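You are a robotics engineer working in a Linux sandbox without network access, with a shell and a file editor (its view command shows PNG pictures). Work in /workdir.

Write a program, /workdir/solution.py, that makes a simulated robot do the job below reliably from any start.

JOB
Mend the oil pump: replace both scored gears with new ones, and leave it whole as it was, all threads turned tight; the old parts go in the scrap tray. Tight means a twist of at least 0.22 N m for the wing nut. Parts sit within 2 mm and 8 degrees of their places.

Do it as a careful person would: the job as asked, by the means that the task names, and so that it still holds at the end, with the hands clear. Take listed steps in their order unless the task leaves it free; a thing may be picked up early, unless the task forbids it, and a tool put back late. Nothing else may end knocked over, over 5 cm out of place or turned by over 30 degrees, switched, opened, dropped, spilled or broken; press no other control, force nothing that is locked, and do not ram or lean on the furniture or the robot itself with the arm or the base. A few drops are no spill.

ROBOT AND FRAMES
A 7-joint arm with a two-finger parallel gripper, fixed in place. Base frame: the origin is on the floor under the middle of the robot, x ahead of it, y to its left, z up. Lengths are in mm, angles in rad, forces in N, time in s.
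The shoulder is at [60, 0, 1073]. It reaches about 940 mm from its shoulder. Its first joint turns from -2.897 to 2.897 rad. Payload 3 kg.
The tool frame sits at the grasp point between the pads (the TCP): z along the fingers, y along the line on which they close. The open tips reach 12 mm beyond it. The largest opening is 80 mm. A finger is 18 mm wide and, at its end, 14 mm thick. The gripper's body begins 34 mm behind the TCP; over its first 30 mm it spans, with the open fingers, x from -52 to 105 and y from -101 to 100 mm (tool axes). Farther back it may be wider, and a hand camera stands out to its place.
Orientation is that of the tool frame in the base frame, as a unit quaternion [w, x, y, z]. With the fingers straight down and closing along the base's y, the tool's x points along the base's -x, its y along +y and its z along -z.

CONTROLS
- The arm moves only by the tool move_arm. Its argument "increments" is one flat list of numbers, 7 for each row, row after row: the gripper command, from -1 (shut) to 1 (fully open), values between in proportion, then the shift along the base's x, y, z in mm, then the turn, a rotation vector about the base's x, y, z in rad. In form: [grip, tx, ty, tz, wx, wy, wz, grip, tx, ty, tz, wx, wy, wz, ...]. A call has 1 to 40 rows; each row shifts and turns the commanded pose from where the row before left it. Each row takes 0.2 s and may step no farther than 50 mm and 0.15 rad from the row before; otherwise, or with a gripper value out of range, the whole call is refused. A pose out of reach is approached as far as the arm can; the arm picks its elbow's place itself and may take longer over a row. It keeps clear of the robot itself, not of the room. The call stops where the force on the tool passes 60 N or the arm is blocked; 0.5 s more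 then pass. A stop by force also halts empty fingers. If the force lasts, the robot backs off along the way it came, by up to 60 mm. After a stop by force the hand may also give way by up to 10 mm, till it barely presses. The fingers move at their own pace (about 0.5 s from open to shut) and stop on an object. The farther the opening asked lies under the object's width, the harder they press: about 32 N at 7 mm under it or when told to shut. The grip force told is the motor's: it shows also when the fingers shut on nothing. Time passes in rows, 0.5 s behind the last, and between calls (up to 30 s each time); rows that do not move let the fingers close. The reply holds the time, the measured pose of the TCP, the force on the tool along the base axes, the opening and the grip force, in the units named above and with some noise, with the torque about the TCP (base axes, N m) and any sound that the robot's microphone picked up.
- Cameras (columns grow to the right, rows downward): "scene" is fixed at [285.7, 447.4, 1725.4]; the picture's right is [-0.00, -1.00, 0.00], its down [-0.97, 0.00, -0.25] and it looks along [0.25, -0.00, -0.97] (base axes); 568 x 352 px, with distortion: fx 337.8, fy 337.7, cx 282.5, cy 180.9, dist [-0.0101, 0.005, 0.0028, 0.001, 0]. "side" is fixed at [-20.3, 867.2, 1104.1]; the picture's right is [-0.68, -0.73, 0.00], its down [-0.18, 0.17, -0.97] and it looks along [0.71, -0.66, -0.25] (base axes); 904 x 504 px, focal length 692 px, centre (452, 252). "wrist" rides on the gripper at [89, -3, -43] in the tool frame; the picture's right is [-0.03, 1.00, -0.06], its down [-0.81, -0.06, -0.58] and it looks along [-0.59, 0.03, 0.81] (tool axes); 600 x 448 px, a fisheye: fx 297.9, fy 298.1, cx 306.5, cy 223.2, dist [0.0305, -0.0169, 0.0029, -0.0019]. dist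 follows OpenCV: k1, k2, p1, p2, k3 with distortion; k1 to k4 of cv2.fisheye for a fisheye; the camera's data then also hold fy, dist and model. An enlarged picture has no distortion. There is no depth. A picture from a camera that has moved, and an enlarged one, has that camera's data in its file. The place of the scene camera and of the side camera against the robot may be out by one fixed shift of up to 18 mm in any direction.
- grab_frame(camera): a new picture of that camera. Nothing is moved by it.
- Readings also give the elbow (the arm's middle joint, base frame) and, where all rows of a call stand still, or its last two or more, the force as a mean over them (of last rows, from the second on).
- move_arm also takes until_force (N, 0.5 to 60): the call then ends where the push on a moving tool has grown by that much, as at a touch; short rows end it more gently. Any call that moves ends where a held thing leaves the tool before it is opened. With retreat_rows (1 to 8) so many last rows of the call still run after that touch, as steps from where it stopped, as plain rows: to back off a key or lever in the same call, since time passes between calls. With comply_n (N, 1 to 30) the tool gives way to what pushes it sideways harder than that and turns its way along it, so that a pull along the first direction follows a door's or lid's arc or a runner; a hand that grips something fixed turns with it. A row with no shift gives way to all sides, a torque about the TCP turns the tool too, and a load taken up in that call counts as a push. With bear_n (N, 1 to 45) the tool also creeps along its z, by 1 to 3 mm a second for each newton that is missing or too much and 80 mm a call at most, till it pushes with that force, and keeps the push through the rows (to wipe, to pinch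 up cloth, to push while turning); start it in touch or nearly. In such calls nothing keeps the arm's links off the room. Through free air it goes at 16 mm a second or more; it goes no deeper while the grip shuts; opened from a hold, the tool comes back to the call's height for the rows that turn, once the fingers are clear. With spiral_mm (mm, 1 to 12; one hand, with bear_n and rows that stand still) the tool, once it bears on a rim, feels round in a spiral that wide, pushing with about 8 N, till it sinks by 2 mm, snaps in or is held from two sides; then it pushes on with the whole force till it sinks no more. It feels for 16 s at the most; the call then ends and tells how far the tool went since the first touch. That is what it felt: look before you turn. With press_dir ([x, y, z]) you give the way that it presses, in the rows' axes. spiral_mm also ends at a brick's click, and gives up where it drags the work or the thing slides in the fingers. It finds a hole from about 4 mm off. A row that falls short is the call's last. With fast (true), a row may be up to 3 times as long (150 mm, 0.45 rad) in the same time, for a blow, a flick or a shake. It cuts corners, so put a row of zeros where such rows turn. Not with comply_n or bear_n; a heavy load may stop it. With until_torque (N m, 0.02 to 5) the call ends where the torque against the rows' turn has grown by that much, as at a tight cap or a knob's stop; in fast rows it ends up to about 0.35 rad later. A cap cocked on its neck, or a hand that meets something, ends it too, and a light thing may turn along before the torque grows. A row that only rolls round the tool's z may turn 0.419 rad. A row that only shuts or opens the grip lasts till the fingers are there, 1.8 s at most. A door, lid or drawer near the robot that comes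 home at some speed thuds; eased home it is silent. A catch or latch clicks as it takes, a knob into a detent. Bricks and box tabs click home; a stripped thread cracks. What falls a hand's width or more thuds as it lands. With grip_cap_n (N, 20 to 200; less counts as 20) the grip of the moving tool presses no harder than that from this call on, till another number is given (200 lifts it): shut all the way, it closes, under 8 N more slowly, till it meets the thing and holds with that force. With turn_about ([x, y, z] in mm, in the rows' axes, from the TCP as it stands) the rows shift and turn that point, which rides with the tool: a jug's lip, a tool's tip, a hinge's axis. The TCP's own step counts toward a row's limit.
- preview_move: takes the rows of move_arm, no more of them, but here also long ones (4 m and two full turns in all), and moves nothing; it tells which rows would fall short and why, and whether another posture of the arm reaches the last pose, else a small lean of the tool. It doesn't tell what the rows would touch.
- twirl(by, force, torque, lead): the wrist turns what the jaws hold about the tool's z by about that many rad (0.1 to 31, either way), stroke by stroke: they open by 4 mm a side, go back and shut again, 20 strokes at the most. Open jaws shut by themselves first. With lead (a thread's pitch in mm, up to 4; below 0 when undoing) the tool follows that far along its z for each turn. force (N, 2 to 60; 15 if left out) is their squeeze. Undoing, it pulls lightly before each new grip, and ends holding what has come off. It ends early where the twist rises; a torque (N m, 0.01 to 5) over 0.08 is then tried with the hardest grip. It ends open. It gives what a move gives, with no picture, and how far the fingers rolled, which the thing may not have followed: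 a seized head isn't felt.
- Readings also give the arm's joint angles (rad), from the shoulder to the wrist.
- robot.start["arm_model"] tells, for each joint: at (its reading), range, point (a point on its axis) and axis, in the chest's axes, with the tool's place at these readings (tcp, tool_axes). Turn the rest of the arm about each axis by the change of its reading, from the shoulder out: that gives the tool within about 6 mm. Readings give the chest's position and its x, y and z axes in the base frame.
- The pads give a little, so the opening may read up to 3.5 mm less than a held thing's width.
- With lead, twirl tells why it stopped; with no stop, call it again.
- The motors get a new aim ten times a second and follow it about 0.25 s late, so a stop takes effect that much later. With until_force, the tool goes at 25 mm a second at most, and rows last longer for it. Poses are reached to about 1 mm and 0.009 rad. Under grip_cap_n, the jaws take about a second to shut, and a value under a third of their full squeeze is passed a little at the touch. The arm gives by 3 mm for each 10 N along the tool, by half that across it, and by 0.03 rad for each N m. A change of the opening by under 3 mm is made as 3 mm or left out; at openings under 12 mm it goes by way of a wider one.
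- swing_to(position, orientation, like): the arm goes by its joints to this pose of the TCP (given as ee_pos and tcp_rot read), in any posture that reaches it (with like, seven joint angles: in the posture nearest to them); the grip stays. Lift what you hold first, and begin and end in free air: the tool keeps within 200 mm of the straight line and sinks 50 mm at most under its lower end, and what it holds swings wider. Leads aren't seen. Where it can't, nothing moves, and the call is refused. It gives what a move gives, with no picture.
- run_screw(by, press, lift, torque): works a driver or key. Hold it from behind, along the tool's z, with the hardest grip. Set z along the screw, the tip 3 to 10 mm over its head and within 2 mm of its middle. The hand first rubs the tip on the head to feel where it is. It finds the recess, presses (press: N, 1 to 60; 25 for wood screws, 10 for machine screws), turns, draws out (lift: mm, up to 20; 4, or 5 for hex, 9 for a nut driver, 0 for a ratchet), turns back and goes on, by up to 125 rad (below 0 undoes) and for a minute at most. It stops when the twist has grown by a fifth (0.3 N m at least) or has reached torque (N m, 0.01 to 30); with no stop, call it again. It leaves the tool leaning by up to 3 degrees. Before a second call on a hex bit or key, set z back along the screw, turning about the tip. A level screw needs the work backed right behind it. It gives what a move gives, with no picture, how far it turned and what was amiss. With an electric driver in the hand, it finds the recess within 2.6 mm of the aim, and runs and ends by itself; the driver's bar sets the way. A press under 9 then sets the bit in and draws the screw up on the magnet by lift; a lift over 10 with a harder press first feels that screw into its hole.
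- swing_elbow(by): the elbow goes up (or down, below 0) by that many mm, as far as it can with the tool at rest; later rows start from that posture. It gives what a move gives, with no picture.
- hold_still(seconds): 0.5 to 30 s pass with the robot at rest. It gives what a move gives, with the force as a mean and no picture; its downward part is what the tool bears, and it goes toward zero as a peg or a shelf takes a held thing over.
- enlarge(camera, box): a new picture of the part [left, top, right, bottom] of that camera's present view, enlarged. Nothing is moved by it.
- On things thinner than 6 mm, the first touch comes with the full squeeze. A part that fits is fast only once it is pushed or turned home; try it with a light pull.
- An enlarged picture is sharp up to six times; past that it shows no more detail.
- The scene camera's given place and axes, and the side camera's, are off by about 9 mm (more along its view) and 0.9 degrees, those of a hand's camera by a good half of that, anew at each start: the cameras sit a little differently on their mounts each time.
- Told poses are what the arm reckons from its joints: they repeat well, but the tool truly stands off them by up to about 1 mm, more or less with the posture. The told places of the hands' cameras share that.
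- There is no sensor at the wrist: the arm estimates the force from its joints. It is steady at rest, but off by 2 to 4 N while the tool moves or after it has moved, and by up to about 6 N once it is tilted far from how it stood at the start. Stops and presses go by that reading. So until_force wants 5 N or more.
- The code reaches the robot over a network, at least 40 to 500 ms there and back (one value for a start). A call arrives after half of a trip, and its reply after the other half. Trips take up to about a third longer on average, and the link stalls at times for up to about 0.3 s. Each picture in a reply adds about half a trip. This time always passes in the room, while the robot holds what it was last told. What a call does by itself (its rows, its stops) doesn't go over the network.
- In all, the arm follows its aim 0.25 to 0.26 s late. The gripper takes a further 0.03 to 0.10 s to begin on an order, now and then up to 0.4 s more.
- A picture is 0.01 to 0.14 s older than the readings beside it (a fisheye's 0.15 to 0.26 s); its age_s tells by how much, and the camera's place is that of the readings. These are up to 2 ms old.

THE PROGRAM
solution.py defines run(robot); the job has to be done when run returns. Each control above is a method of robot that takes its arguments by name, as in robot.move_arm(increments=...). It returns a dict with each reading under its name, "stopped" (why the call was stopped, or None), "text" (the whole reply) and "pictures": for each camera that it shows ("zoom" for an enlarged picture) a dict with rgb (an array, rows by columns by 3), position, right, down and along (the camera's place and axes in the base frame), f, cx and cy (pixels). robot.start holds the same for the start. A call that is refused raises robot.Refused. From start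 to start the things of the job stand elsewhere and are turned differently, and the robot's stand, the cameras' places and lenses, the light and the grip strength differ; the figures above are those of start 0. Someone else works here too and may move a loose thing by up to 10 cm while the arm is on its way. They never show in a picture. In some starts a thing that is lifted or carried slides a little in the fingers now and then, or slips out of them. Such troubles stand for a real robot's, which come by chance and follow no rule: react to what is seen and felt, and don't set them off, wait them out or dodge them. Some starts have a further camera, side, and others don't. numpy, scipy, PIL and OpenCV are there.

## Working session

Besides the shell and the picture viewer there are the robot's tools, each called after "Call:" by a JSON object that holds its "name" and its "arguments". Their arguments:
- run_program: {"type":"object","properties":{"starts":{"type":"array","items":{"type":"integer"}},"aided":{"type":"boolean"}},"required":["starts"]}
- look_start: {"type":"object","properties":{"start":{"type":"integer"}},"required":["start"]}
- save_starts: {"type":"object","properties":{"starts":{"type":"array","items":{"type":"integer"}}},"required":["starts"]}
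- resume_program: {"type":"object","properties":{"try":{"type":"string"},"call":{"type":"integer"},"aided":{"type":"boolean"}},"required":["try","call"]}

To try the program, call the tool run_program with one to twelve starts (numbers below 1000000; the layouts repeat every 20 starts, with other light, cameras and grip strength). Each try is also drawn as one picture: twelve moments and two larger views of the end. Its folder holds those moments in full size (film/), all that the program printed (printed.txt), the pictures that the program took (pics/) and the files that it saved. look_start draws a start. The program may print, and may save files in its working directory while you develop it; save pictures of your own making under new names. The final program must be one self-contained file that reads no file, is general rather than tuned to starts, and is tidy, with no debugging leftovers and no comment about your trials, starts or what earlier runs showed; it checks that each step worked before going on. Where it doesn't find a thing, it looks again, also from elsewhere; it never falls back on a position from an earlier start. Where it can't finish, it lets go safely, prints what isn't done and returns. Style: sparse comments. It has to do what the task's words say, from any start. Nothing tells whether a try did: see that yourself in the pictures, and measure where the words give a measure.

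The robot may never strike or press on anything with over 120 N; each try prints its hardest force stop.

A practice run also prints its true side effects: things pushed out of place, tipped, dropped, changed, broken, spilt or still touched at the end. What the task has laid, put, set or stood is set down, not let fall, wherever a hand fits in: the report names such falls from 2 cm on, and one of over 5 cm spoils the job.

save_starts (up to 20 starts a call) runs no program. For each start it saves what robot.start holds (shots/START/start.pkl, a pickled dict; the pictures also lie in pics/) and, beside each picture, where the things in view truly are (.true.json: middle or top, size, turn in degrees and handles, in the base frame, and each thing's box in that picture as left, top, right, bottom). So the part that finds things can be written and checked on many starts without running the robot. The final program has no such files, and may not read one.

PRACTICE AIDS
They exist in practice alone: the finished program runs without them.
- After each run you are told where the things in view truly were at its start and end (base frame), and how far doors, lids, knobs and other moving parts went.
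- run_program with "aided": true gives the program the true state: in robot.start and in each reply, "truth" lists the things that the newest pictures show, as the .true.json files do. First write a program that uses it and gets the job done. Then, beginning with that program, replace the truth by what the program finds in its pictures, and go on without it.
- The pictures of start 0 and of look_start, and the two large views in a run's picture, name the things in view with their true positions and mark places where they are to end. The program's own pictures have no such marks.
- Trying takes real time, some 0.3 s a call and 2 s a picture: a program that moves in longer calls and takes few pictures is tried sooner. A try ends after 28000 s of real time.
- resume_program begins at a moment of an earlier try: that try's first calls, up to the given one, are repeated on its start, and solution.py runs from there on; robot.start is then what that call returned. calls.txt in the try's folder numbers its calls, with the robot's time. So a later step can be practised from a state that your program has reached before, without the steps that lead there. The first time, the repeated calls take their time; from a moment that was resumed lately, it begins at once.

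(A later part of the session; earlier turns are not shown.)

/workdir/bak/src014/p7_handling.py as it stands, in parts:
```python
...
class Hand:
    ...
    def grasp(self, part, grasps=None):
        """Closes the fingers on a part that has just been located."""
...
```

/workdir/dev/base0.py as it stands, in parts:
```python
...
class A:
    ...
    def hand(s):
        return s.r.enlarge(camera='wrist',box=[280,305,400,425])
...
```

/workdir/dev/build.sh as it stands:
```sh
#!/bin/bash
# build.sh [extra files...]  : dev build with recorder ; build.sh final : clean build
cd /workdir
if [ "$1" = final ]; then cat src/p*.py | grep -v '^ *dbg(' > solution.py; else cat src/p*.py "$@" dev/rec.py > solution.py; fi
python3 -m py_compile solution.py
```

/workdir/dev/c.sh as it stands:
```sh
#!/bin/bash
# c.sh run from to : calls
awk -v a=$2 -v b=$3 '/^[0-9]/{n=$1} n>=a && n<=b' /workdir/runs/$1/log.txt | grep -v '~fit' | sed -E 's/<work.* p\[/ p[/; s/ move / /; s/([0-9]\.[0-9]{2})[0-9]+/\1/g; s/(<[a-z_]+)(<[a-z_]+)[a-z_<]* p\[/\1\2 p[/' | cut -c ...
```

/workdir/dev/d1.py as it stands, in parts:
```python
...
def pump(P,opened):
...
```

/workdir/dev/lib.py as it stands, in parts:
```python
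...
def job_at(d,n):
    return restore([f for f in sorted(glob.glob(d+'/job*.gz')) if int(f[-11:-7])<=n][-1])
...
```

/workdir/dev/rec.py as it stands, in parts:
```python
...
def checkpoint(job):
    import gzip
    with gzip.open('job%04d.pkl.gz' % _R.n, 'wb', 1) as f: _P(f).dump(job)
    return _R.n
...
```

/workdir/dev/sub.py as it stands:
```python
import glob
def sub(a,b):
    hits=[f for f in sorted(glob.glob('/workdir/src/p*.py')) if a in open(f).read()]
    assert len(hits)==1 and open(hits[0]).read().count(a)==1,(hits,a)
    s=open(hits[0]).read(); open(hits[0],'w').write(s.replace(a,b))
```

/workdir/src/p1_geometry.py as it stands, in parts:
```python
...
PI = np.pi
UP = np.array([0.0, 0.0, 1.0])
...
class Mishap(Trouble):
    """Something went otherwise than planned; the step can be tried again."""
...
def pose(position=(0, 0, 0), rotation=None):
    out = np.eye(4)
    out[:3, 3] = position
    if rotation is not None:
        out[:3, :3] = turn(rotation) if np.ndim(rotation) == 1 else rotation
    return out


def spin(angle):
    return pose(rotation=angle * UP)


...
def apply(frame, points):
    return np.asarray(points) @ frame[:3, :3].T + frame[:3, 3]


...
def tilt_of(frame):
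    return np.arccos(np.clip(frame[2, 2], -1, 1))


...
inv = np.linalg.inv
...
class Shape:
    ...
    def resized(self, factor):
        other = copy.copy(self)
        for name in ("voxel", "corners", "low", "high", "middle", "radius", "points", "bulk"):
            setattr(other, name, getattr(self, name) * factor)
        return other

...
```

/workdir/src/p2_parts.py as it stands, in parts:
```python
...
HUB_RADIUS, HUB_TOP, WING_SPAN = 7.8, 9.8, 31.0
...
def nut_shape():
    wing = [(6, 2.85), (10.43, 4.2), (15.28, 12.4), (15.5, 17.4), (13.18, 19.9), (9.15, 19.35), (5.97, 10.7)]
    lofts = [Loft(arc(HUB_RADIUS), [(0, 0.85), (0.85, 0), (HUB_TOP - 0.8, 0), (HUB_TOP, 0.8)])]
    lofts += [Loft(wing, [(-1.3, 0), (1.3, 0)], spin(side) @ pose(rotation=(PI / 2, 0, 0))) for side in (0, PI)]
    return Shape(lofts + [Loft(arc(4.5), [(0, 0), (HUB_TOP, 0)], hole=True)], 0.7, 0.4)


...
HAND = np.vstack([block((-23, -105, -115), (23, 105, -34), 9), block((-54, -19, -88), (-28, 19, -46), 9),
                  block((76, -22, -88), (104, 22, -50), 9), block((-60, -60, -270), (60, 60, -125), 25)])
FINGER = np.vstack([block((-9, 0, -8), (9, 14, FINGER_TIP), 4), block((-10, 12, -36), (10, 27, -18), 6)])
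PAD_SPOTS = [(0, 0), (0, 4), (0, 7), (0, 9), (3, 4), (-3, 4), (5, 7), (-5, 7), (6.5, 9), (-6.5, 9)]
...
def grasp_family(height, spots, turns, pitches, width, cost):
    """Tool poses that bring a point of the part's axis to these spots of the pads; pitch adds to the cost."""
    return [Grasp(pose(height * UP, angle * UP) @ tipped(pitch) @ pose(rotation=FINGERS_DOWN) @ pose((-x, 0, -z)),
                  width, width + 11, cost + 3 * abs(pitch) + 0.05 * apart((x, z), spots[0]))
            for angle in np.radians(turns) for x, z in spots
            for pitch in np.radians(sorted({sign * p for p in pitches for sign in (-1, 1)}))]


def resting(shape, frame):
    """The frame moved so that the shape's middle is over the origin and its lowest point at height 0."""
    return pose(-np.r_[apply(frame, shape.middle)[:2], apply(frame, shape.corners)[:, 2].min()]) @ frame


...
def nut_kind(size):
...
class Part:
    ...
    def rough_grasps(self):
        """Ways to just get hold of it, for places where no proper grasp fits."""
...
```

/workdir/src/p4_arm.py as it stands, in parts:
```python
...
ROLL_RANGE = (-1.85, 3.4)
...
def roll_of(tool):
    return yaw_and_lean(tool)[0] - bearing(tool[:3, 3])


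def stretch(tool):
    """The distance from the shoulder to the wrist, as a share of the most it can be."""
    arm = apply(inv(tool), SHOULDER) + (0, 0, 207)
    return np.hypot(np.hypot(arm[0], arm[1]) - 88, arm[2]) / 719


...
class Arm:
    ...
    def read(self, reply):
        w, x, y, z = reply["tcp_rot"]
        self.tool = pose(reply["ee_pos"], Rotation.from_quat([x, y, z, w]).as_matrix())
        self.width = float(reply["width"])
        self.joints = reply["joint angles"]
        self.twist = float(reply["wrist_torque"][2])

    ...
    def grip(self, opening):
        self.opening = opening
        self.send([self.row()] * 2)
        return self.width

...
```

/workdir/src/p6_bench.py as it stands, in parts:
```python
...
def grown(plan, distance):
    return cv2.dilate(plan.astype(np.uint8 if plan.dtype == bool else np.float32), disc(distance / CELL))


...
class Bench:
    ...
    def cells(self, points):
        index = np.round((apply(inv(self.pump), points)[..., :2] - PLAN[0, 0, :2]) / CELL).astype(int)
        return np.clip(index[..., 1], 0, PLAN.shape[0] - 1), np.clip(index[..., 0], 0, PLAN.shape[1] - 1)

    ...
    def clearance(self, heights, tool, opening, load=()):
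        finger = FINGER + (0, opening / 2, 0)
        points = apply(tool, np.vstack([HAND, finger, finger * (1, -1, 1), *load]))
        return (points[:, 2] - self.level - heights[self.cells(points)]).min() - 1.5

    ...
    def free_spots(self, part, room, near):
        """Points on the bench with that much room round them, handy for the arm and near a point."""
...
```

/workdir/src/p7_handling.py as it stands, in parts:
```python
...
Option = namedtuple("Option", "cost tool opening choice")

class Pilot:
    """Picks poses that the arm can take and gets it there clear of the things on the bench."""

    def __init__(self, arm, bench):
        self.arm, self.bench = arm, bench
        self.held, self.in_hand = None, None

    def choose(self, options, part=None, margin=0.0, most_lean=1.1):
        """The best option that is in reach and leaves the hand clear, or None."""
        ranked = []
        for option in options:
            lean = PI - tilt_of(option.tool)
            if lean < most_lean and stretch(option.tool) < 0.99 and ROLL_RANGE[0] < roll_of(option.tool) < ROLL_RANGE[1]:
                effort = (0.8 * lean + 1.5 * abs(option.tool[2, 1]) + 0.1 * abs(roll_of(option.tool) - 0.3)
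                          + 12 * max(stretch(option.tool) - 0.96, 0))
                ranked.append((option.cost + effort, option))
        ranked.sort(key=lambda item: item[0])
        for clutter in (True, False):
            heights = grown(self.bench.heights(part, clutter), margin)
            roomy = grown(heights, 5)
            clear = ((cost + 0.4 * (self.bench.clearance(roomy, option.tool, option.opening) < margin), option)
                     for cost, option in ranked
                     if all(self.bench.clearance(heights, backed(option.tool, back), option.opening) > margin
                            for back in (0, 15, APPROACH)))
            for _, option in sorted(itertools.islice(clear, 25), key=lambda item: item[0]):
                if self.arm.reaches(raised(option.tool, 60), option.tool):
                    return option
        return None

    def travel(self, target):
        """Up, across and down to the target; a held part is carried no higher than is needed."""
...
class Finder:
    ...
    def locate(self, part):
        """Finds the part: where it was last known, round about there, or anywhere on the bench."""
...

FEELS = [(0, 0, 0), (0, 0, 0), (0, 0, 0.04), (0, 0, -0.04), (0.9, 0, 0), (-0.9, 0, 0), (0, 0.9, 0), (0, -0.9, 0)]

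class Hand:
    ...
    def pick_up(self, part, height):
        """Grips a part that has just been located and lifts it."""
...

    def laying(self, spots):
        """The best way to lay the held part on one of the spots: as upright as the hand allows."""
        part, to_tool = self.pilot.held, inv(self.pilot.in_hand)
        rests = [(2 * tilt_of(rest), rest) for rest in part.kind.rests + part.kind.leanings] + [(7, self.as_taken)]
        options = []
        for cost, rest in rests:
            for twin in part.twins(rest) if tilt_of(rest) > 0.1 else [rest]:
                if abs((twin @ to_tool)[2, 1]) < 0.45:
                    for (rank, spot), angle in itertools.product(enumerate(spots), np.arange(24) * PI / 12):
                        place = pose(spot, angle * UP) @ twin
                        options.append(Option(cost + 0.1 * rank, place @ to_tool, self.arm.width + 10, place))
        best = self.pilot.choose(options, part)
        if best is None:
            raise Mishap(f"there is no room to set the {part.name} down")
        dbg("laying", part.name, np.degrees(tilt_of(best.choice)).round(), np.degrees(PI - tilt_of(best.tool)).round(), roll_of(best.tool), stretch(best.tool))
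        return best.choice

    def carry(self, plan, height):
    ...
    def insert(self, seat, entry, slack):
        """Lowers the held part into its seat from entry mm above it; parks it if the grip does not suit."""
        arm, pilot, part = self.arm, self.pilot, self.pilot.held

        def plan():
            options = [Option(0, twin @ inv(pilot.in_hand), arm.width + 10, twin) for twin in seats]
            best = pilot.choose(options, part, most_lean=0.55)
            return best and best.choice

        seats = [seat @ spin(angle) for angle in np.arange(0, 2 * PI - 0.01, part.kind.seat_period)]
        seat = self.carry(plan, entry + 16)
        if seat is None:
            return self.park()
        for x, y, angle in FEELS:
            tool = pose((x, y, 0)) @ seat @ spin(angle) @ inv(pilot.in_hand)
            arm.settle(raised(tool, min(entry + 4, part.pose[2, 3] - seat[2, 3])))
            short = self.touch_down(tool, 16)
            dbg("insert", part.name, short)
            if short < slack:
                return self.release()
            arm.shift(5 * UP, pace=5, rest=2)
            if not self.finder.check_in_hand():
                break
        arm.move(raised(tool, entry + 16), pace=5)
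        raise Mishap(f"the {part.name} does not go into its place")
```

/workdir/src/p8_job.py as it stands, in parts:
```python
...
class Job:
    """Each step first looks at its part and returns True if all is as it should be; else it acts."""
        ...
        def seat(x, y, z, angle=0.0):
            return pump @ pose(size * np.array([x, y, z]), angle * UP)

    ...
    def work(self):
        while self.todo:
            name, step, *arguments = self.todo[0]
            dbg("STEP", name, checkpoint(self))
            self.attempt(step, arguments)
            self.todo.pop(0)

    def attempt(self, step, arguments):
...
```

```bash
cd /workdir && for r in 214 210 217 216; do echo == $r; awk '/^[0-9]/{n=$1} /^   # (in hand (wing|new)|insert [wn])/ && n>400 {print n, $0}' runs/017_start$r/log.txt | sed -E 's/([0-9]\.[0-9]{2})[0-9]+/\1/g; s/ +/ /g' | cut -c1-100 | grep -B1 -A2 -E 'insert .* (5|6|19)\.' ; done; dev/c.sh 017_start214 560 580 130 | grep -v -E 'prev|enla|colour'
```

```text
== 214
540 # in hand wing nut 1 0.72 [ 0.57 -0.12 0.58] [-0.25 -0.67 0.14]
546 # insert wing nut 5.48
548 # in hand wing nut 1 0.69 [-0.29 0.12 0.02] [0.33 0.17 0.46]
552 # insert wing nut 5.56
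554 # in hand wing nut 1 0.7 [-0.18 -0.18 -0.02] [ 0.12 -0.08 0. ]
560 # insert wing nut -0.51
681 # in hand wing nut 1 0.7 [-0.63 0.12 -0.77] [0.04 0.11 0.76]
685 # insert wing nut 6.23
687 # in hand wing nut 1 0.68 [ 0.21 -0.01 -0.37] [0.05 0.04 0.17]
696 # insert wing nut 6.70
698 # in hand wing nut 1 0.68 [ 0.29 -0.1 0.07] [ 0.02 0.15 -0.02]
707 # insert wing nut -0.17
823 # in hand wing nut 1 0.7 [ 0.32 -0.03 -0.44] [0.53 0.22 0.45]
828 # insert wing nut 6.50
830 # in hand wing nut 1 0.7 [-0.28 -0.02 0.13] [-0.11 0.03 0.3 ]
839 # insert wing nut -0.22
== 210
804 # in hand wing nut 1 0.76 [0.47 0.23 0.64] [-0.18 -1.03 0.6 ]
813 # insert wing nut 5.81
815 # in hand wing nut 1 0.76 [0.08 0.13 0.2 ] [0.25 0.21 0.95]
820 # insert wing nut -0.08
== 217
568 # in hand wing nut 1 0.73 [-0.15 -0.1 0.47] [-0.06 -0.26 0.51]
577 # insert wing nut 6.03
579 # in hand wing nut 1 0.71 [-0.4 -0.08 0.23] [-0.43 0.16 -0.08]
587 # insert wing nut -0.99
== 216
401 # insert new gear 19.85
403 # in hand new gear 1 0.78 [ 0.32 -0.05 0.14] [-0.05 0.1 0.34]
409 # insert new gear 0.61
560 t784 move<touch_down<insert p[592.5,445.2,832.0] F[-1.1,1.6,0.7] Tz0.16 w13.4 q7 -0.14 {'until_force': 7} ['stopped in row 9: 
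   # insert wing nut -0.51
561 t786 grip<release<insert p[592.5,445.2,832.0] F[-1.0,1.4,0.0] Tz0.17 w23.2 q7 -0.14  
562 t787 move<release<insert p[592.9,444.7,863.3] F[-2.3,0.6,-2.5] Tz0.15 w23.2 q7 -0.13  
564 t789 travel<inspect<is_at p[592.4,443.3,941.7] F[-1.0,1.4,-0.9] Tz0.03 w23.2 q7 -0.13  
   # spot wing nut 0.79 [592.87 444.33 825.94] 0.3 15
567 t792 travel<inspect<confirm p[594.5,443.3,941.5] F[-0.9,0.1,-0.4] Tz0.11 w23.2 q7 -1.45  
   # confirm wing nut 0.79 [-46.38 -30.53  73.82] 0.3 93.2
569 t795 travel<take<tighten p[593.5,444.6,863.2] F[-0.8,1.6,-0.2] Tz0.24 w23.2 q7 -0.13  
570 t796 move<settle<reach_in p[593.8,444.9,852.7] F[-1.3,1.4,0.0] Tz0.06 w23.2 q7 -0.13  
571 t797 correct<settle<reach_in p[592.6,444.8,852.9] F[-0.6,1.6,0.3] Tz0.09 w23.2 q7 -0.13  
572 t799 move<reach_in<take p[593.0,444.4,831.0] F[-1.8,1.2,-1.1] Tz0.04 w23.2 q7 -0.13 {'until_force': 12} 
573 t800 grip<take<tighten p[592.1,445.0,831.1] F[-3.0,3.0,-0.3] Tz0.05 w13.7 q7 -0.13  
574 t800 move<shift<tighten p[592.1,445.0,831.1] F[-1.8,4.1,0.9] Tz0.06 w13.7 q7 -0.13  
575 t802 stroke<tighten<fit_nut p[592.0,445.4,831.2] F[-2.0,4.3,3.1] Tz0.16 w13.7 q7 0.80 {'until_torque': 0.45} 
   # tighten 6.75 True 0.16
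576 t804 let_go<tighten<fit_nut p[592.2,444.6,851.7] F[0.0,0.1,-0.1] Tz0.03 w24.6 q7 0.81  
577 t806 move<settle<reach_in p[592.6,444.1,852.4] F[-0.7,1.2,-0.4] Tz0.27 w24.6 q7 -2.03  
578 t808 move<reach_in<take p[592.4,444.1,830.6] F[-1.2,0.8,-0.2] Tz0.27 w24.6 q7 -2.01 {'until_force': 12} 
579 t809 grip<take<tighten p[592.6,444.9,830.7] F[0.3,2.8,-0.4] Tz0.2 w13.7 q7 -2.01  
580 t811 stroke<tighten<fit_nut p[592.2,445.3,831.1] F[-1.7,3.4,2.1] Tz0.24 w13.7 q7 0.79 {'until_torque': 0.45} 
   # tighten 6.12 True 0.24
```

```bash
cd /workdir && for a in "214 544 546" "214 550 552" "214 558 559" "214 683 685" "214 694 696" "214 705 707" "214 826 828" "214 837 839" "210 811 813" "210 818 820" "217 575 577" "217 585 587" "216 399 401" "216 407 409"; do set -- $a; dev/c.sh 017_start$1 $2 $3 130 | grep -v '#' | sed -E 's/.* p\[/[/; s/ Tz.*//' | tr '\n' ' '; echo; done
```

```text
[593.1,445.0,844.1] F[-1.6,1.2,-0.2] [593.2,444.8,838.6] F[-3.7,-1.6,7.1] [592.8,445.3,838.0] F[-0.9,-0.2,-0.8] 
[593.3,444.6,843.3] F[0.4,1.1,-2.2] [593.2,444.6,838.6] F[-2.9,-0.8,6.2] [592.9,444.9,838.1] F[-0.7,1.7,-1.1] 
[592.6,444.6,843.1] F[-1.1,0.9,-0.3] [592.4,444.6,835.7] F[-0.9,1.7,0.6] 
[654.4,374.1,842.6] F[-0.2,0.9,-0.4] [654.2,374.4,837.6] F[-4.5,-0.9,7.8] [654.1,374.5,837.4] F[-2.3,-0.6,3.2] 
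[654.2,373.8,842.1] F[-0.2,0.3,1.3] [654.4,374.1,837.8] F[-4.3,-0.8,7.3] [654.2,374.3,837.5] F[-1.3,-0.3,0.8] 
[654.0,374.6,841.9] F[-0.7,1.1,-0.4] [653.9,374.9,833.5] F[-1.6,1.8,0.2] [653.5,374.9,830.7] F[-0.9,0.8,0.2] 
[679.5,458.9,843.5] F[-1.4,1.1,0.0] [679.7,459.1,838.2] F[-3.0,-0.6,6.7] [679.5,459.3,838.0] F[-0.5,1.0,0.9] 
[679.2,458.6,842.9] F[-1.3,0.4,0.5] [678.8,458.9,834.6] F[-1.6,2.5,0.1] [678.5,459.7,831.4] F[-4.9,0.2,1.2] 
[531.6,421.3,838.2] F[0.5,0.8,0.3] [531.7,421.4,832.4] F[-0.9,-3.2,8.7] [531.9,420.9,831.6] F[0.4,0.0,1.4] 
[532.6,420.8,836.9] F[0.2,-0.9,2.0] [532.6,421.0,832.2] F[-2.0,-2.3,7.4] [532.1,420.6,825.9] F[-1.1,1.2,1.5] 
[477.6,519.9,848.0] F[1.5,0.0,0.7] [477.8,520.7,842.6] F[-1.4,-2.4,6.9] [477.6,520.6,842.1] F[0.1,-0.5,1.9] 
[477.1,520.6,847.4] F[-0.9,0.9,-1.0] [477.1,520.8,839.8] F[-0.4,-1.1,-0.3] [477.3,520.4,835.3] F[0.4,0.9,-0.6] 
[605.1,-179.9,857.0] F[1.1,-1.8,-2.4] [606.4,-180.2,857.2] F[0.7,-2.3,-2.4] [606.1,-180.2,839.3] F[-1.1,-1.1,-0.7] 
[605.6,-180.0,844.9] F[2.3,-1.6,-1.4] [605.8,-179.9,823.1] F[0.3,-3.1,-1.7] [605.7,-180.0,820.2] F[1.2,-2.5,1.2] 
```

```bash
cd /workdir && python3 - <<'EOF'
import sys; sys.path.insert(0,'dev')
from sub import sub
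sub('''class Pilot:
    """Picks''','''def effort(tool, most_lean=1.1):
    """How awkward a pose is for the arm; infinite if it is out of the question."""
    lean, roll = PI - tilt_of(tool), roll_of(tool)
    if lean > most_lean or stretch(tool) > 0.99 or not ROLL_RANGE[0] < roll < ROLL_RANGE[1]:
        return np.inf
    return 0.8 * lean + 1.5 * abs(tool[2, 1]) + 0.1 * abs(roll - 0.3) + 12 * max(stretch(tool) - 0.96, 0)


class Pilot:
    """Picks''')
s=open('src/p7_handling.py').read()
a=s.index("        ranked = []\n"); b=s.index("        for clutter in (True, False):")
s=s[:a]+'''        ranked = sorted(((option.cost + effort(option.tool, most_lean), option) for option in options),
                        key=lambda item: item[0])
'''+s[b:]
s=s.replace('''                     for cost, option in ranked
                     if all(''','''                     for cost, option in ranked if cost < np.inf
                     if all(''')
a=s.index("    def laying(self, spots):"); b=s.index("        best = self.pilot.choose(options, part)\n        if best is None:\n            raise Mishap(f\"there is no room")
s=s[:a]+'''    def laying(self, spots):
        """The best way to lay the held part on one of the spots: as upright as can be, and easy to take again."""
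        bench, part, to_tool = self.bench, self.pilot.held, inv(self.pilot.in_hand)
        heights = grown(bench.heights(part), 8)
        rests = [(2 * tilt_of(rest), rest) for rest in part.kind.rests + part.kind.leanings] + [(7, self.as_taken)]
        options = []
        for cost, rest in rests:
            twins = [twin for twin in (part.twins(rest) if cost else [rest]) if abs((twin @ to_tool)[2, 1]) < 0.45]
            again = min(part.kind.grasps, key=lambda grasp: grasp.cost + 99 * (
                bench.clearance(0 * heights, pose(bench.pump[:3, 3]) @ rest @ grasp.frame, grasp.opening) < 0.5))
            for (rank, spot), angle in itertools.product(enumerate(spots), np.arange(24) * PI / 12):
                site = pose(spot, angle * UP)
                later = site @ rest @ again.frame
                handy = effort(later) < np.inf and bench.clearance(heights, later, again.opening) > 0
                options += [Option(cost + 0.1 * rank + (0.5 * effort(later) if handy else 2), site @ twin @ to_tool,
                                   self.arm.width + 10, site @ twin) for twin in twins]
'''+s[b:]
open('src/p7_handling.py','w').write(s)
sub("FEELS = [(0, 0, 0), (0, 0, 0), (0, 0, 0.04), (0, 0, -0.04), (0.9, 0, 0), (-0.9, 0, 0), (0, 0.9, 0), (0, -0.9, 0)]",
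'''FEELS = [(0, 0, 0), (0, 0, 0), (-0.7, 0, 0), (0.7, 0, 0), (0, -0.7, 0), (0, 0.7, 0), (0, 0, 1.3), (0, 0, -1.3),
         (1, 1, 0), (-1, -1, 0), (1, -1, 0), (-1, 1, 0)]''')
sub('''        for x, y, angle in FEELS:
            tool = pose((x, y, 0)) @ seat @ spin(angle) @ inv(pilot.in_hand)''','''        for x, y, around in FEELS:
            tool = pose((x, y, 0)) @ seat @ spin(around / part.shape.radius) @ inv(pilot.in_hand)''')
EOF
cat > dev/plan_test.py <<'EOF'
exec(open('/workdir/dev/lib.py').read())
def dbg(*a): pass
rng=np.random.default_rng(int(sys.argv[1]))
for run in sys.argv[2:]:
    d=glob.glob(f'/workdir/runs/{run}')[0]; job=job_at(d,150); job.arm.reaches=lambda *a:True; b=job.bench; pilot=job.pilot
    for part in (job.nuts[1],job.nuts[1],job.nuts[1],job.nuts[1],job.old[0],job.old[0]):
        keep=part.pose; H=b.heights(part)
        while True:
            rest=part.kind.rests[rng.integers(1,len(part.kind.rests))]; xy=(rng.uniform(-200,220),rng.uniform(-170,110),0)
            part.pose=pose(apply(b.pump,xy),rng.uniform(0,7)*UP)@rest
            if H[b.cells(apply(part.pose,part.shape.corners))].max()==0: break
        out=[]; t=time.time()
        for it in range(6):
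            bg=lambda gs:pilot.choose([Option(g.cost, part.pose @ g.frame, g.opening, g) for g in gs], part)
            best=bg(part.kind.grasps) or bg(part.rough_grasps())
            if best is None: out.append('NOGRASP'); break
            pilot.held,pilot.in_hand=part,inv(best.choice.frame); job.hand.as_taken=resting(part.shape,part.pose); job.arm.width=best.choice.width
            part.pose=job.hand.laying(b.free_spots(part,part.shape.radius/2+55,part.middle)); pilot.held=None
            out.append('g%.1f(%d)>%d(%d)'%(best.cost,np.degrees(PI-tilt_of(best.tool)),np.degrees(tilt_of(part.pose))+.5,np.degrees(PI-tilt_of(part.pose@best.choice.frame))))
            if tilt_of(part.pose)<0.6: break
        else: out.append('LOOP')
        print(run[-3:],part.name[:4],np.round(xy[:2]),int(np.degrees(tilt_of(rest))+.5),*out,'%.0fs'%(time.time()-t)); part.pose=keep
EOF
(python3 dev/plan_test.py 0 017_start207 017_start214 017_start212 & python3 dev/plan_test.py 1 016_start101 017_start217 017_start206; wait)
```

```text
101 wing [ 199. -130.] 90 g5.9(14)>90(14) g4.4(45)>15(29) 4s
101 wing [  31. -162.] 90 g4.4(45)>15(29) 2s
101 wing [ -10. -132.] 90 g4.8(29)>15(45) 2s
101 wing [-115.  -97.] 90 g5.9(14)>30(45) 2s
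101 scor [  4. 105.] 41 NOGRASP 0s
101 scor [ 137. -116.] 119 g5.5(28)>90(0) g2.1(49)>0(40) 2s
217 wing [162.  75.] 90 g11.0(0)>90(0) g4.0(45)>15(29) 4s
217 wing [151. -91.] 90 g6.6(0)>90(0) g4.3(45)>15(29) 4s
217 wing [  48. -163.] 90 g5.6(14)>30(45) 2s
217 wing [147.  78.] 90 g6.0(14)>30(45) 2s
217 scor [ -34. -168.] 119 g5.5(29)>90(0) g2.1(49)>0(40) 2s
217 scor [ -23. -140.] 41 g0.0(40)>0(0) 1s
206 wing [105.  13.] 121 g11.0(0)>121(0) g10.5(0)>121(0) g10.5(0)>121(0) g10.5(0)>121(0) g10.5(0)>121(0) g10.5(0)>121(0) LOOP 12s
206 wing [164.   7.] 90 g5.9(14)>90(14) g4.4(45)>15(29) 4s
206 wing [  28. -115.] 90 g10.8(0)>90(0) g4.3(45)>15(29) 4s
206 wing [-98. -98.] 90 g6.6(0)>90(0) g4.3(45)>15(29) 4s
206 scor [121.  25.] 119 g11.8(0)>119(0) g4.1(58)>41(18) g0.0(40)>0(0) 3s
206 scor [-115.  -91.] 41 g0.0(40)>0(0) 1s
207 wing [ -87. -159.] 121 g10.6(0)>121(0) g10.5(0)>121(0) g10.5(0)>121(0) g10.5(0)>121(0) g10.5(0)>121(0) g10.5(0)>121(0) LOOP 12s
207 wing [142.  86.] 90 g6.0(14)>30(45) 2s
207 wing [28. 92.] 121 NOGRASP 0s
207 wing [-126.   72.] 121 g10.6(0)>121(0) g10.5(0)>121(0) g10.5(0)>121(0) g10.5(0)>121(0) g10.5(0)>121(0) g10.5(0)>121(0) LOOP 12s
207 scor [-143.   32.] 119 g6.5(21)>119(21) g4.1(58)>41(18) g0.0(40)>0(0) 3s
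207 scor [ 131. -103.] 90 g2.9(34)>41(13) g0.0(40)>0(0) 2s
214 wing [-175.  -76.] 121 g10.5(0)>121(0) g10.5(0)>121(0) g10.5(0)>121(0) g10.5(0)>121(0) g10.5(0)>121(0) g10.5(0)>121(0) LOOP 12s
214 wing [ 134. -105.] 121 g10.5(0)>121(0) g10.5(0)>121(0) g10.5(0)>121(0) g10.5(0)>121(0) g10.5(0)>121(0) g10.5(0)>121(0) LOOP 12s
214 wing [ -30. -114.] 90 g6.6(0)>90(0) g4.4(45)>15(29) 4s
214 wing [196. -68.] 90 g10.3(0)>90(0) g4.4(45)>15(29) 4s
214 scor [189. -47.] 90 g11.4(0)>90(0) g2.1(49)>0(40) 2s
214 scor [108.  29.] 41 g2.1(1)>0(40) 1s
212 wing [-152.   34.] 90 g5.2(30)>30(29) 2s
212 wing [ 202. -128.] 121 g10.5(0)>121(0) g10.5(0)>121(0) g10.5(0)>121(0) g10.5(0)>121(0) g10.5(0)>121(0) g10.5(0)>121(0) LOOP 11s
212 wing [145. -36.] 90 g5.9(15)>90(14) g4.4(45)>15(29) 4s
212 wing [137.  89.] 121 g10.5(0)>121(0) g10.5(0)>121(0) g10.5(0)>121(0) g10.5(0)>121(0) g10.5(0)>121(0) g10.5(0)>121(0) LOOP 11s
212 scor [107.   2.] 90 g12.2(0)>90(0) g2.1(49)>0(40) 2s
212 scor [ 190. -151.] 119 g4.7(43)>41(34) g0.0(40)>0(0) 2s
```

```bash
cd /workdir && python3 - <<'EOF'
import sys; sys.path.insert(0,'dev')
from sub import sub
sub('''    shape, hub = nut_shape().resized(size), 2 * HUB_RADIUS * size - 1
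''','''    shape, hub, span = nut_shape().resized(size), 2 * HUB_RADIUS * size - 1, WING_SPAN * size
''')
sub('''              + grasp_family(14.5 * size, PAD_SPOTS, [90, 270], range(0, 140, 15), WING_SPAN * size, 1.2)
              + grasp_family(14.5 * size, PAD_SPOTS, [66, 114, 246, 294], range(45, 110, 15), WING_SPAN * size, 1.5))
''','''              + grasp_family(14.5 * size, PAD_SPOTS, [90, 270], range(0, 140, 15), span, 1.2)
              + grasp_family(11.5 * size, PAD_SPOTS, [90, 270], range(75, 140, 15), span, 1.4)
              + grasp_family(14.5 * size, PAD_SPOTS, [66, 114, 246, 294], range(45, 125, 15), span, 1.5))
''')
sub("range(0, 360, 15), [0, 25, 45], 0, 9)","range(0, 360, 15), range(0, 60, 11), 0, 9)")
EOF
(python3 dev/plan_test.py 0 017_start207 017_start214 017_start212 & python3 dev/plan_test.py 1 016_start101 017_start217 017_start206; wait) | grep -E '121|NOGR|LOOP'
```

```text
101 scor [  4. 105.] 41 NOGRASP 1s
206 wing [105.  13.] 121 g11.0(0)>121(0) g10.5(0)>121(0) g10.5(0)>121(0) g10.5(0)>121(0) g10.5(0)>121(0) g10.5(0)>121(0) LOOP 13s
206 scor [121.  25.] 119 g11.8(0)>119(0) g4.1(58)>41(18) g0.0(40)>0(0) 3s
207 wing [ -87. -159.] 121 g10.6(0)>121(0) g10.5(0)>121(0) g10.5(0)>121(0) g10.5(0)>121(0) g10.5(0)>121(0) g10.5(0)>121(0) LOOP 13s
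207 wing [28. 92.] 121 NOGRASP 1s
207 wing [-126.   72.] 121 g10.6(0)>121(0) g10.5(0)>121(0) g10.5(0)>121(0) g10.5(0)>121(0) g10.5(0)>121(0) g10.5(0)>121(0) LOOP 13s
214 wing [-175.  -76.] 121 g10.5(0)>121(0) g10.5(0)>121(0) g10.5(0)>121(0) g10.5(0)>121(0) g10.5(0)>121(0) g10.5(0)>121(0) LOOP 13s
214 wing [ 134. -105.] 121 g10.5(0)>121(0) g10.5(0)>121(0) g10.5(0)>121(0) g10.5(0)>121(0) g10.5(0)>121(0) g10.5(0)>121(0) LOOP 13s
212 wing [ 202. -128.] 121 g10.5(0)>121(0) g10.5(0)>121(0) g10.5(0)>121(0) g10.5(0)>121(0) g10.5(0)>121(0) g10.5(0)>121(0) LOOP 13s
212 wing [137.  89.] 121 g10.5(0)>121(0) g10.5(0)>121(0) g10.5(0)>121(0) g10.5(0)>121(0) g10.5(0)>121(0) g10.5(0)>121(0) LOOP 13s
```

```bash
cd /workdir && cat > /tmp/t.py <<'EOF'
exec(open('/workdir/dev/lib.py').read())
k=nut_kind(1.0); r=k.rests[4]
for z in (0,9,11.5,14.5,19.9): print(z,apply(r,(0,0,z)))
c=apply(r,k.shape.corners); print(k.shape.corners[np.argsort(c[:,2])[:8]],np.sort(c[:,2])[:8])
fin=lambda o:np.vstack([FINGER+(0,o/2,0),(FINGER+(0,o/2,0))*(1,-1,1)])
res=sorted((-(apply(r@g.frame,fin(g.opening))[:,2].min()),g.cost,np.degrees(PI-tilt_of(r@g.frame)),apply(r@g.frame,HAND)[:,2].min()) for g in k.grasps)
print(np.array(res[:40:2]))
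EOF
python3 /tmp/t.py
```

```text
0 [-8.53  0.   11.36]
9 [-0.81  0.    6.73]
11.5 [1.33 0.   5.44]
14.5 [3.9 0.  3.9]
19.9 [8.53 0.   1.11]
[[-13.18  -1.3   19.9 ]
 [ 13.18  -1.3   19.9 ]
 [ -0.    -7.8    9.  ]
 [ -1.35  -7.68   9.  ]
 [  1.35  -7.68   9.  ]
 [ -9.15  -1.3   19.35]
 [  9.15  -1.3   19.35]
 [ -0.    -7.     9.8 ]] [0.   0.   0.04 0.14 0.14 0.28 0.28 0.32]
[[ -2.4    8.24   1.    48.15]
 [ -2.28   8.13   1.    48.03]
 [ -2.17   8.24   1.    47.92]
 [ -1.92   9.02  14.    43.17]
 [ -1.87   7.45  16.    35.28]
 [ -1.58   6.67  31.     5.8 ]
 [ -1.56   5.88  46.   -23.71]
 [ -0.85   8.04   1.    46.6 ]
 [ -0.74   4.11  76.   -76.43]
 [ -0.74   7.93   1.    46.49]
 [ -0.63   8.04   1.    46.37]
 [ -0.38   8.82  14.    41.63]
 [ -0.37   8.11   1.    46.12]
 [ -0.35   8.92  14.    41.6 ]
 [ -0.32   7.25  16.    33.74]
 [ -0.28   8.03   1.    46.03]
 [ -0.25   4.9   61.   -52.78]
 [ -0.2    8.11   1.    45.95]
 [ -0.08   7.35  16.    33.49]
 [ -0.04   6.47  31.     4.25]]
```

```bash
cd /workdir && sed -i 's/; b=job.bench; pilot=job.pilot/; b=job.bench; pilot=job.pilot; job.nuts[1].kind=nut_kind(job.size)/' dev/plan_test.py && (python3 dev/plan_test.py 0 017_start207 017_start214 017_start212 & python3 dev/plan_test.py 1 016_start101 017_start217 017_start206; wait) | grep -E '121|NOGR|LOOP'
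```

```text
101 scor [  4. 105.] 41 NOGRASP 1s
206 wing [105.  13.] 121 g11.0(0)>121(0) g6.7(30)>90(0) g4.0(45)>15(29) 8s
206 scor [121.  25.] 119 g11.8(0)>119(0) g4.1(58)>41(18) g0.0(40)>0(0) 3s
207 wing [ -87. -159.] 121 g7.5(15)>121(15) g7.5(15)>121(15) g7.5(15)>121(15) g7.5(15)>121(15) g7.5(15)>121(15) g7.5(15)>121(15) LOOP 15s
207 wing [28. 92.] 121 NOGRASP 1s
207 wing [-126.   72.] 121 g10.6(0)>121(0) g5.9(45)>90(14) g4.0(45)>15(29) 8s
214 wing [-175.  -76.] 121 g10.5(0)>121(0) g7.5(15)>121(15) g7.5(15)>121(15) g7.5(15)>121(15) g7.5(15)>121(15) g7.5(15)>121(15) LOOP 15s
214 wing [ 134. -105.] 121 g8.2(0)>121(0) g7.5(15)>121(15) g7.5(15)>121(15) g7.5(15)>121(15) g7.5(15)>121(15) g7.5(15)>121(15) LOOP 15s
212 wing [ 202. -128.] 121 g7.5(15)>121(15) g7.5(15)>121(15) g7.5(15)>121(15) g7.5(15)>121(15) g7.5(15)>121(15) g7.5(15)>121(15) LOOP 15s
212 wing [137.  89.] 121 g10.5(0)>121(0) g7.5(15)>121(15) g7.5(15)>121(15) g7.5(15)>121(15) g7.5(15)>121(15) g7.5(15)>121(15) LOOP 15s
```

```bash
cd /workdir && python3 - <<'EOF'
import sys; sys.path.insert(0,'dev')
from sub import sub
sub("list(itertools.product((15, 30), (66, 90, 114))))","[*itertools.product((15, 30), (66, 90, 114)), (97, 90)])")
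EOF
python3 dev/plan_test.py 0 017_start207 017_start214 | grep -E '121|NOGR|LOOP'
cat > dev/drop_nut.py <<'EOF'

def run(robot):
    job = Job(robot)
    rng = np.random.default_rng(int(abs(robot.start["ee_pos"][1]) * 10))
    job.todo = job.todo[:2]
    job.work()
    i = int(rng.integers(3))
    job.attempt(job.take_off_nut, [i])
    nut, arm, pilot = job.nuts[i], job.arm, job.pilot
    for trial in range(7):
        job.finder.locate(nut)
        job.hand.pick_up(nut, 10)
        if trial % 2:
            where = apply(job.bench.pump, (rng.uniform(-150, 150), rng.uniform(-130, 0), rng.uniform(105, 125)))
        else:
            where = nut.seat[:3, 3] + (*rng.normal(size=2) * 12, rng.uniform(32, 50))
        pilot.travel(pose(where - nut.pose[:3, 3]) @ arm.aim)
        dbg("DROP", trial, apply(inv(job.bench.pump), where))
        arm.grip(30); arm.grip(0); pilot.held = None
        dbg("STEP", "recover", checkpoint(job))
        t0 = robot.t
        try:
            job.attempt(job.take_off_nut, [i])
            print("ok", round(robot.t - t0), end="; ")
        except Trouble as t:
            print("FAIL", trial, t); break
EOF
dev/build.sh dev/drop_nut.py
```

```text
207 wing [ -87. -159.] 121 g7.5(15)>97(8) g4.1(52)>15(29) 6s
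207 wing [28. 92.] 121 NOGRASP 1s
207 wing [-126.   72.] 121 g10.6(0)>121(0) g5.9(45)>90(14) g4.0(45)>15(29) 9s
214 wing [-175.  -76.] 121 g10.5(0)>121(0) g7.5(15)>97(8) g4.1(52)>15(29) 8s
214 wing [ 134. -105.] 121 g8.2(0)>121(0) g7.5(15)>97(8) g4.1(52)>15(29) 8s
```

Call:
{"name": "run_program", "arguments": {"starts": [207,212,101,206,214,217], "aided": true}}

```text
start 207: the program ran to its end; ended at 853 s after 347 calls; force stops 0; side effects: none; picture: runs/018_start207/film.png
truly, at the start (base frame, mm): new gear middle [508.0, 272.0, 764.0], turned -67.0 degrees; new gear middle [606.0, 482.0, 764.0], turned -134.0 degrees; pump cover middle [602.0, 363.0, 809.0], turned -41.0 degrees; wing nut middle [539.0, 365.0, 813.0], turned -41.0 degrees; wing nut middle [613.0, 301.0, 815.0], turned 166.0 degrees; wing nut middle [628.0, 392.0, 814.0], turned 122.0 degrees; scored gear middle [584.0, 369.0, 791.0], turned -41.0 degrees; scored gear middle [611.0, 346.0, 791.0], turned -23.0 degrees; scrap tray top [823.0, 196.0, 737.0], turned -49.0 degrees
truly, at the end (base frame, mm): new gear middle [508.0, 272.0, 764.0], turned -67.0 degrees; new gear middle [606.0, 482.0, 764.0], turned -134.0 degrees; pump cover middle [602.0, 363.0, 809.0], turned -41.0 degrees; wing nut middle [547.0, 267.0, 744.0], turned -22.0 degrees; wing nut middle [613.0, 301.0, 815.0], turned 166.0 degrees; wing nut middle [628.0, 392.0, 814.0], turned 122.0 degrees; scored gear middle [584.0, 369.0, 791.0], turned -41.0 degrees; scored gear middle [611.0, 346.0, 791.0], turned -23.0 degrees; scrap tray top [823.0, 196.0, 737.0], turned -49.0 degrees; leaflet middle [744.0, 594.0, 857.0], turned -28.0 degrees; scrap tray middle [823.0, 196.0, 750.0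], turned -49.0 degrees
FAIL 0 the wing nut cannot be gripped where it is

start 212: the program ran to its end; ended at 2518 s after 723 calls; force stops 0; side effects: op nut1 on the floor; picture: runs/018_start212/film.png
truly, at the start (base frame, mm): new gear middle [486.0, -154.0, 763.0], turned -174.0 degrees; new gear middle [606.0, -52.0, 763.0], turned -116.0 degrees; pump cover middle [616.0, -182.0, 807.0], turned -87.0 degrees; wing nut middle [576.0, -136.0, 811.0], turned -87.0 degrees; wing nut middle [581.0, -231.0, 813.0], turned 86.0 degrees; wing nut middle [654.0, -180.0, 811.0], turned -87.0 degrees; scrap tray top [650.0, -468.0, 738.0], turned -95.0 degrees
truly, at the end (base frame, mm): new gear middle [432.0, -171.0, 753.0], turned 124.0 degrees; new gear middle [606.0, -52.0, 763.0], turned -116.0 degrees; pump cover middle [616.0, -182.0, 807.0], turned -87.0 degrees; wing nut middle [576.0, -136.0, 811.0], turned -87.0 degrees; wing nut middle [196.0, -1775.0, 0.0], turned 124.0 degrees; wing nut middle [654.0, -180.0, 811.0], turned -87.0 degrees; scored gear middle [609.0, -165.0, 790.0], turned -87.0 degrees; scored gear middle [611.0, -199.0, 790.0], turned -69.0 degrees; scrap tray top [650.0, -469.0, 738.0], turned -95.0 degrees; scrap tray middle [650.0, -469.0, 752.0], turned -95.0 degrees
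ok 44; ok 66; ok 42; FAIL 3 the wing nut was not found

start 101: the program ran to its end; ended at 983 s after 316 calls; force stops 0; side effects: none; picture: runs/018_start101/film.png
truly, at the start (base frame, mm): new gear middle [640.0, 444.0, 771.0], turned 7.0 degrees; new gear middle [554.0, 393.0, 771.0], turned 90.0 degrees; pump cover middle [737.0, 338.0, 815.0], turned -50.0 degrees; wing nut middle [675.0, 351.0, 820.0], turned -50.0 degrees; wing nut middle [738.0, 276.0, 821.0], turned 69.0 degrees; wing nut middle [767.0, 364.0, 820.0], turned -50.0 degrees; scored gear middle [720.0, 348.0, 798.0], turned -50.0 degrees; scored gear middle [743.0, 320.0, 798.0], turned -32.0 degrees; scrap tray top [925.0, 131.0, 744.0], turned -59.0 degrees
truly, at the end (base frame, mm): new gear middle [640.0, 444.0, 771.0], turned 7.0 degrees; new gear middle [554.0, 393.0, 771.0], turned 90.0 degrees; pump cover middle [737.0, 338.0, 815.0], turned -50.0 degrees; wing nut middle [675.0, 351.0, 820.0], turned -50.0 degrees; wing nut middle [738.0, 276.0, 821.0], turned 69.0 degrees; wing nut middle [785.0, 333.0, 758.0], turned -49.0 degrees; scored gear middle [720.0, 348.0, 798.0], turned -50.0 degrees; scored gear middle [743.0, 320.0, 798.0], turned -32.0 degrees; scrap tray top [925.0, 131.0, 744.0], turned -59.0 degrees; leaflet middle [903.0, 506.0, 879.0], turned -55.0 degrees; scrap tray middle [925.0, 131.0, 757.0], turned -59.0 degrees
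FAIL 0 the wing nut cannot be gripped where it is

start 206: the program ran to its end; ended at 1030 s after 675 calls; force stops 0; side effects: none; picture: runs/018_start206/film.png
truly, at the start (base frame, mm): new gear middle [459.0, 216.0, 770.0], turned 66.0 degrees; new gear middle [415.0, 483.0, 770.0], turned 88.0 degrees; pump cover middle [517.0, 352.0, 815.0], turned -47.0 degrees; wing nut middle [455.0, 361.0, 821.0], turned 141.0 degrees; wing nut middle [522.0, 289.0, 821.0], turned 42.0 degrees; wing nut middle [546.0, 380.0, 822.0], turned -130.0 degrees; scored gear middle [500.0, 361.0, 798.0], turned -47.0 degrees; scored gear middle [525.0, 335.0, 798.0], turned -29.0 degrees; scrap tray top [731.0, 147.0, 744.0], turned -53.0 degrees
truly, at the end (base frame, mm): new gear middle [458.0, 216.0, 770.0], turned 68.0 degrees; new gear middle [415.0, 483.0, 770.0], turned 86.0 degrees; pump cover middle [517.0, 352.0, 815.0], turned -47.0 degrees; wing nut middle [455.0, 361.0, 821.0], turned 141.0 degrees; wing nut middle [570.0, 137.0, 750.0], turned 111.0 degrees; wing nut middle [546.0, 380.0, 822.0], turned -130.0 degrees; scored gear middle [500.0, 361.0, 798.0], turned -47.0 degrees; scored gear middle [525.0, 335.0, 798.0], turned -29.0 degrees; scrap tray top [731.0, 147.0, 744.0], turned -53.0 degrees; scrap tray middle [731.0, 147.0, 757.0], turned -53.0 degrees
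ok 162; ok 46; ok 128; ok 12; ok 64; ok 166; ok 53;

start 214: the program ran to its end; ended at 2303 s after 632 calls; force stops 3, the hardest at 83 N; side effects: op nut2 was dropped, not set down; picture: runs/018_start214/film.png
truly, at the start (base frame, mm): new gear middle [508.0, 477.0, 772.0], turned -65.0 degrees; new gear middle [431.0, 653.0, 772.0], turned -5.0 degrees; pump cover middle [651.0, 435.0, 814.0], turned -49.0 degrees; wing nut middle [593.0, 445.0, 820.0], turned -161.0 degrees; wing nut middle [654.0, 375.0, 820.0], turned -99.0 degrees; wing nut middle [679.0, 459.0, 818.0], turned -49.0 degrees; scored gear middle [635.0, 443.0, 798.0], turned -49.0 degrees; scored gear middle [658.0, 418.0, 798.0], turned -31.0 degrees; scrap tray top [854.0, 223.0, 747.0], turned -45.0 degrees
truly, at the end (base frame, mm): new gear middle [508.0, 477.0, 772.0], turned -65.0 degrees; new gear middle [431.0, 653.0, 772.0], turned -5.0 degrees; pump cover middle [651.0, 435.0, 814.0], turned -49.0 degrees; wing nut middle [593.0, 445.0, 820.0], turned -158.0 degrees; wing nut middle [654.0, 375.0, 820.0], turned -96.0 degrees; wing nut middle [662.0, 477.0, 761.0], turned -76.0 degrees; scored gear middle [635.0, 443.0, 798.0], turned -50.0 degrees; scored gear middle [658.0, 418.0, 798.0], turned -27.0 degrees; scrap tray top [854.0, 223.0, 747.0], turned -45.0 degrees; leaflet middle [863.0, 664.0, 872.0], turned -43.0 degrees
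FAIL 0 the wing nut was not found

start 217: the program ran to its end; ended at 3434 s after 1075 calls; force stops 0; side effects: none; picture: runs/018_start217/film.png
truly, at the start (base frame, mm): new gear middle [360.0, 527.0, 772.0], turned -79.0 degrees; new gear middle [380.0, 821.0, 772.0], turned 10.0 degrees; pump cover middle [541.0, 517.0, 817.0], turned -42.0 degrees; wing nut middle [478.0, 520.0, 824.0], turned -106.0 degrees; wing nut middle [551.0, 454.0, 822.0], turned -42.0 degrees; wing nut middle [567.0, 546.0, 822.0], turned -42.0 degrees; scored gear middle [523.0, 523.0, 800.0], turned -42.0 degrees; scored gear middle [550.0, 499.0, 800.0], turned -24.0 degrees; scrap tray top [736.0, 345.0, 746.0], turned -49.0 degrees
truly, at the end (base frame, mm): new gear middle [360.0, 527.0, 772.0], turned -79.0 degrees; new gear middle [380.0, 821.0, 772.0], turned 10.0 degrees; pump cover middle [541.0, 517.0, 817.0], turned -42.0 degrees; wing nut middle [478.0, 520.0, 824.0], turned -106.0 degrees; wing nut middle [549.0, 188.0, 750.0], turned 153.0 degrees; wing nut middle [567.0, 546.0, 822.0], turned -42.0 degrees; scored gear middle [523.0, 523.0, 800.0], turned -42.0 degrees; scored gear middle [550.0, 499.0, 800.0], turned -24.0 degrees; scrap tray top [736.0, 345.0, 746.0], turned -49.0 degrees; leaflet middle [678.0, 727.0, 879.0], turned -38.0 degrees; scrap tray middle [736.0, 345.0, 761.0], turned -49.0 degrees
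ok 66; ok 78; ok 103; ok 9; ok 39; ok 10; FAIL 6 the wing nut was not found
```

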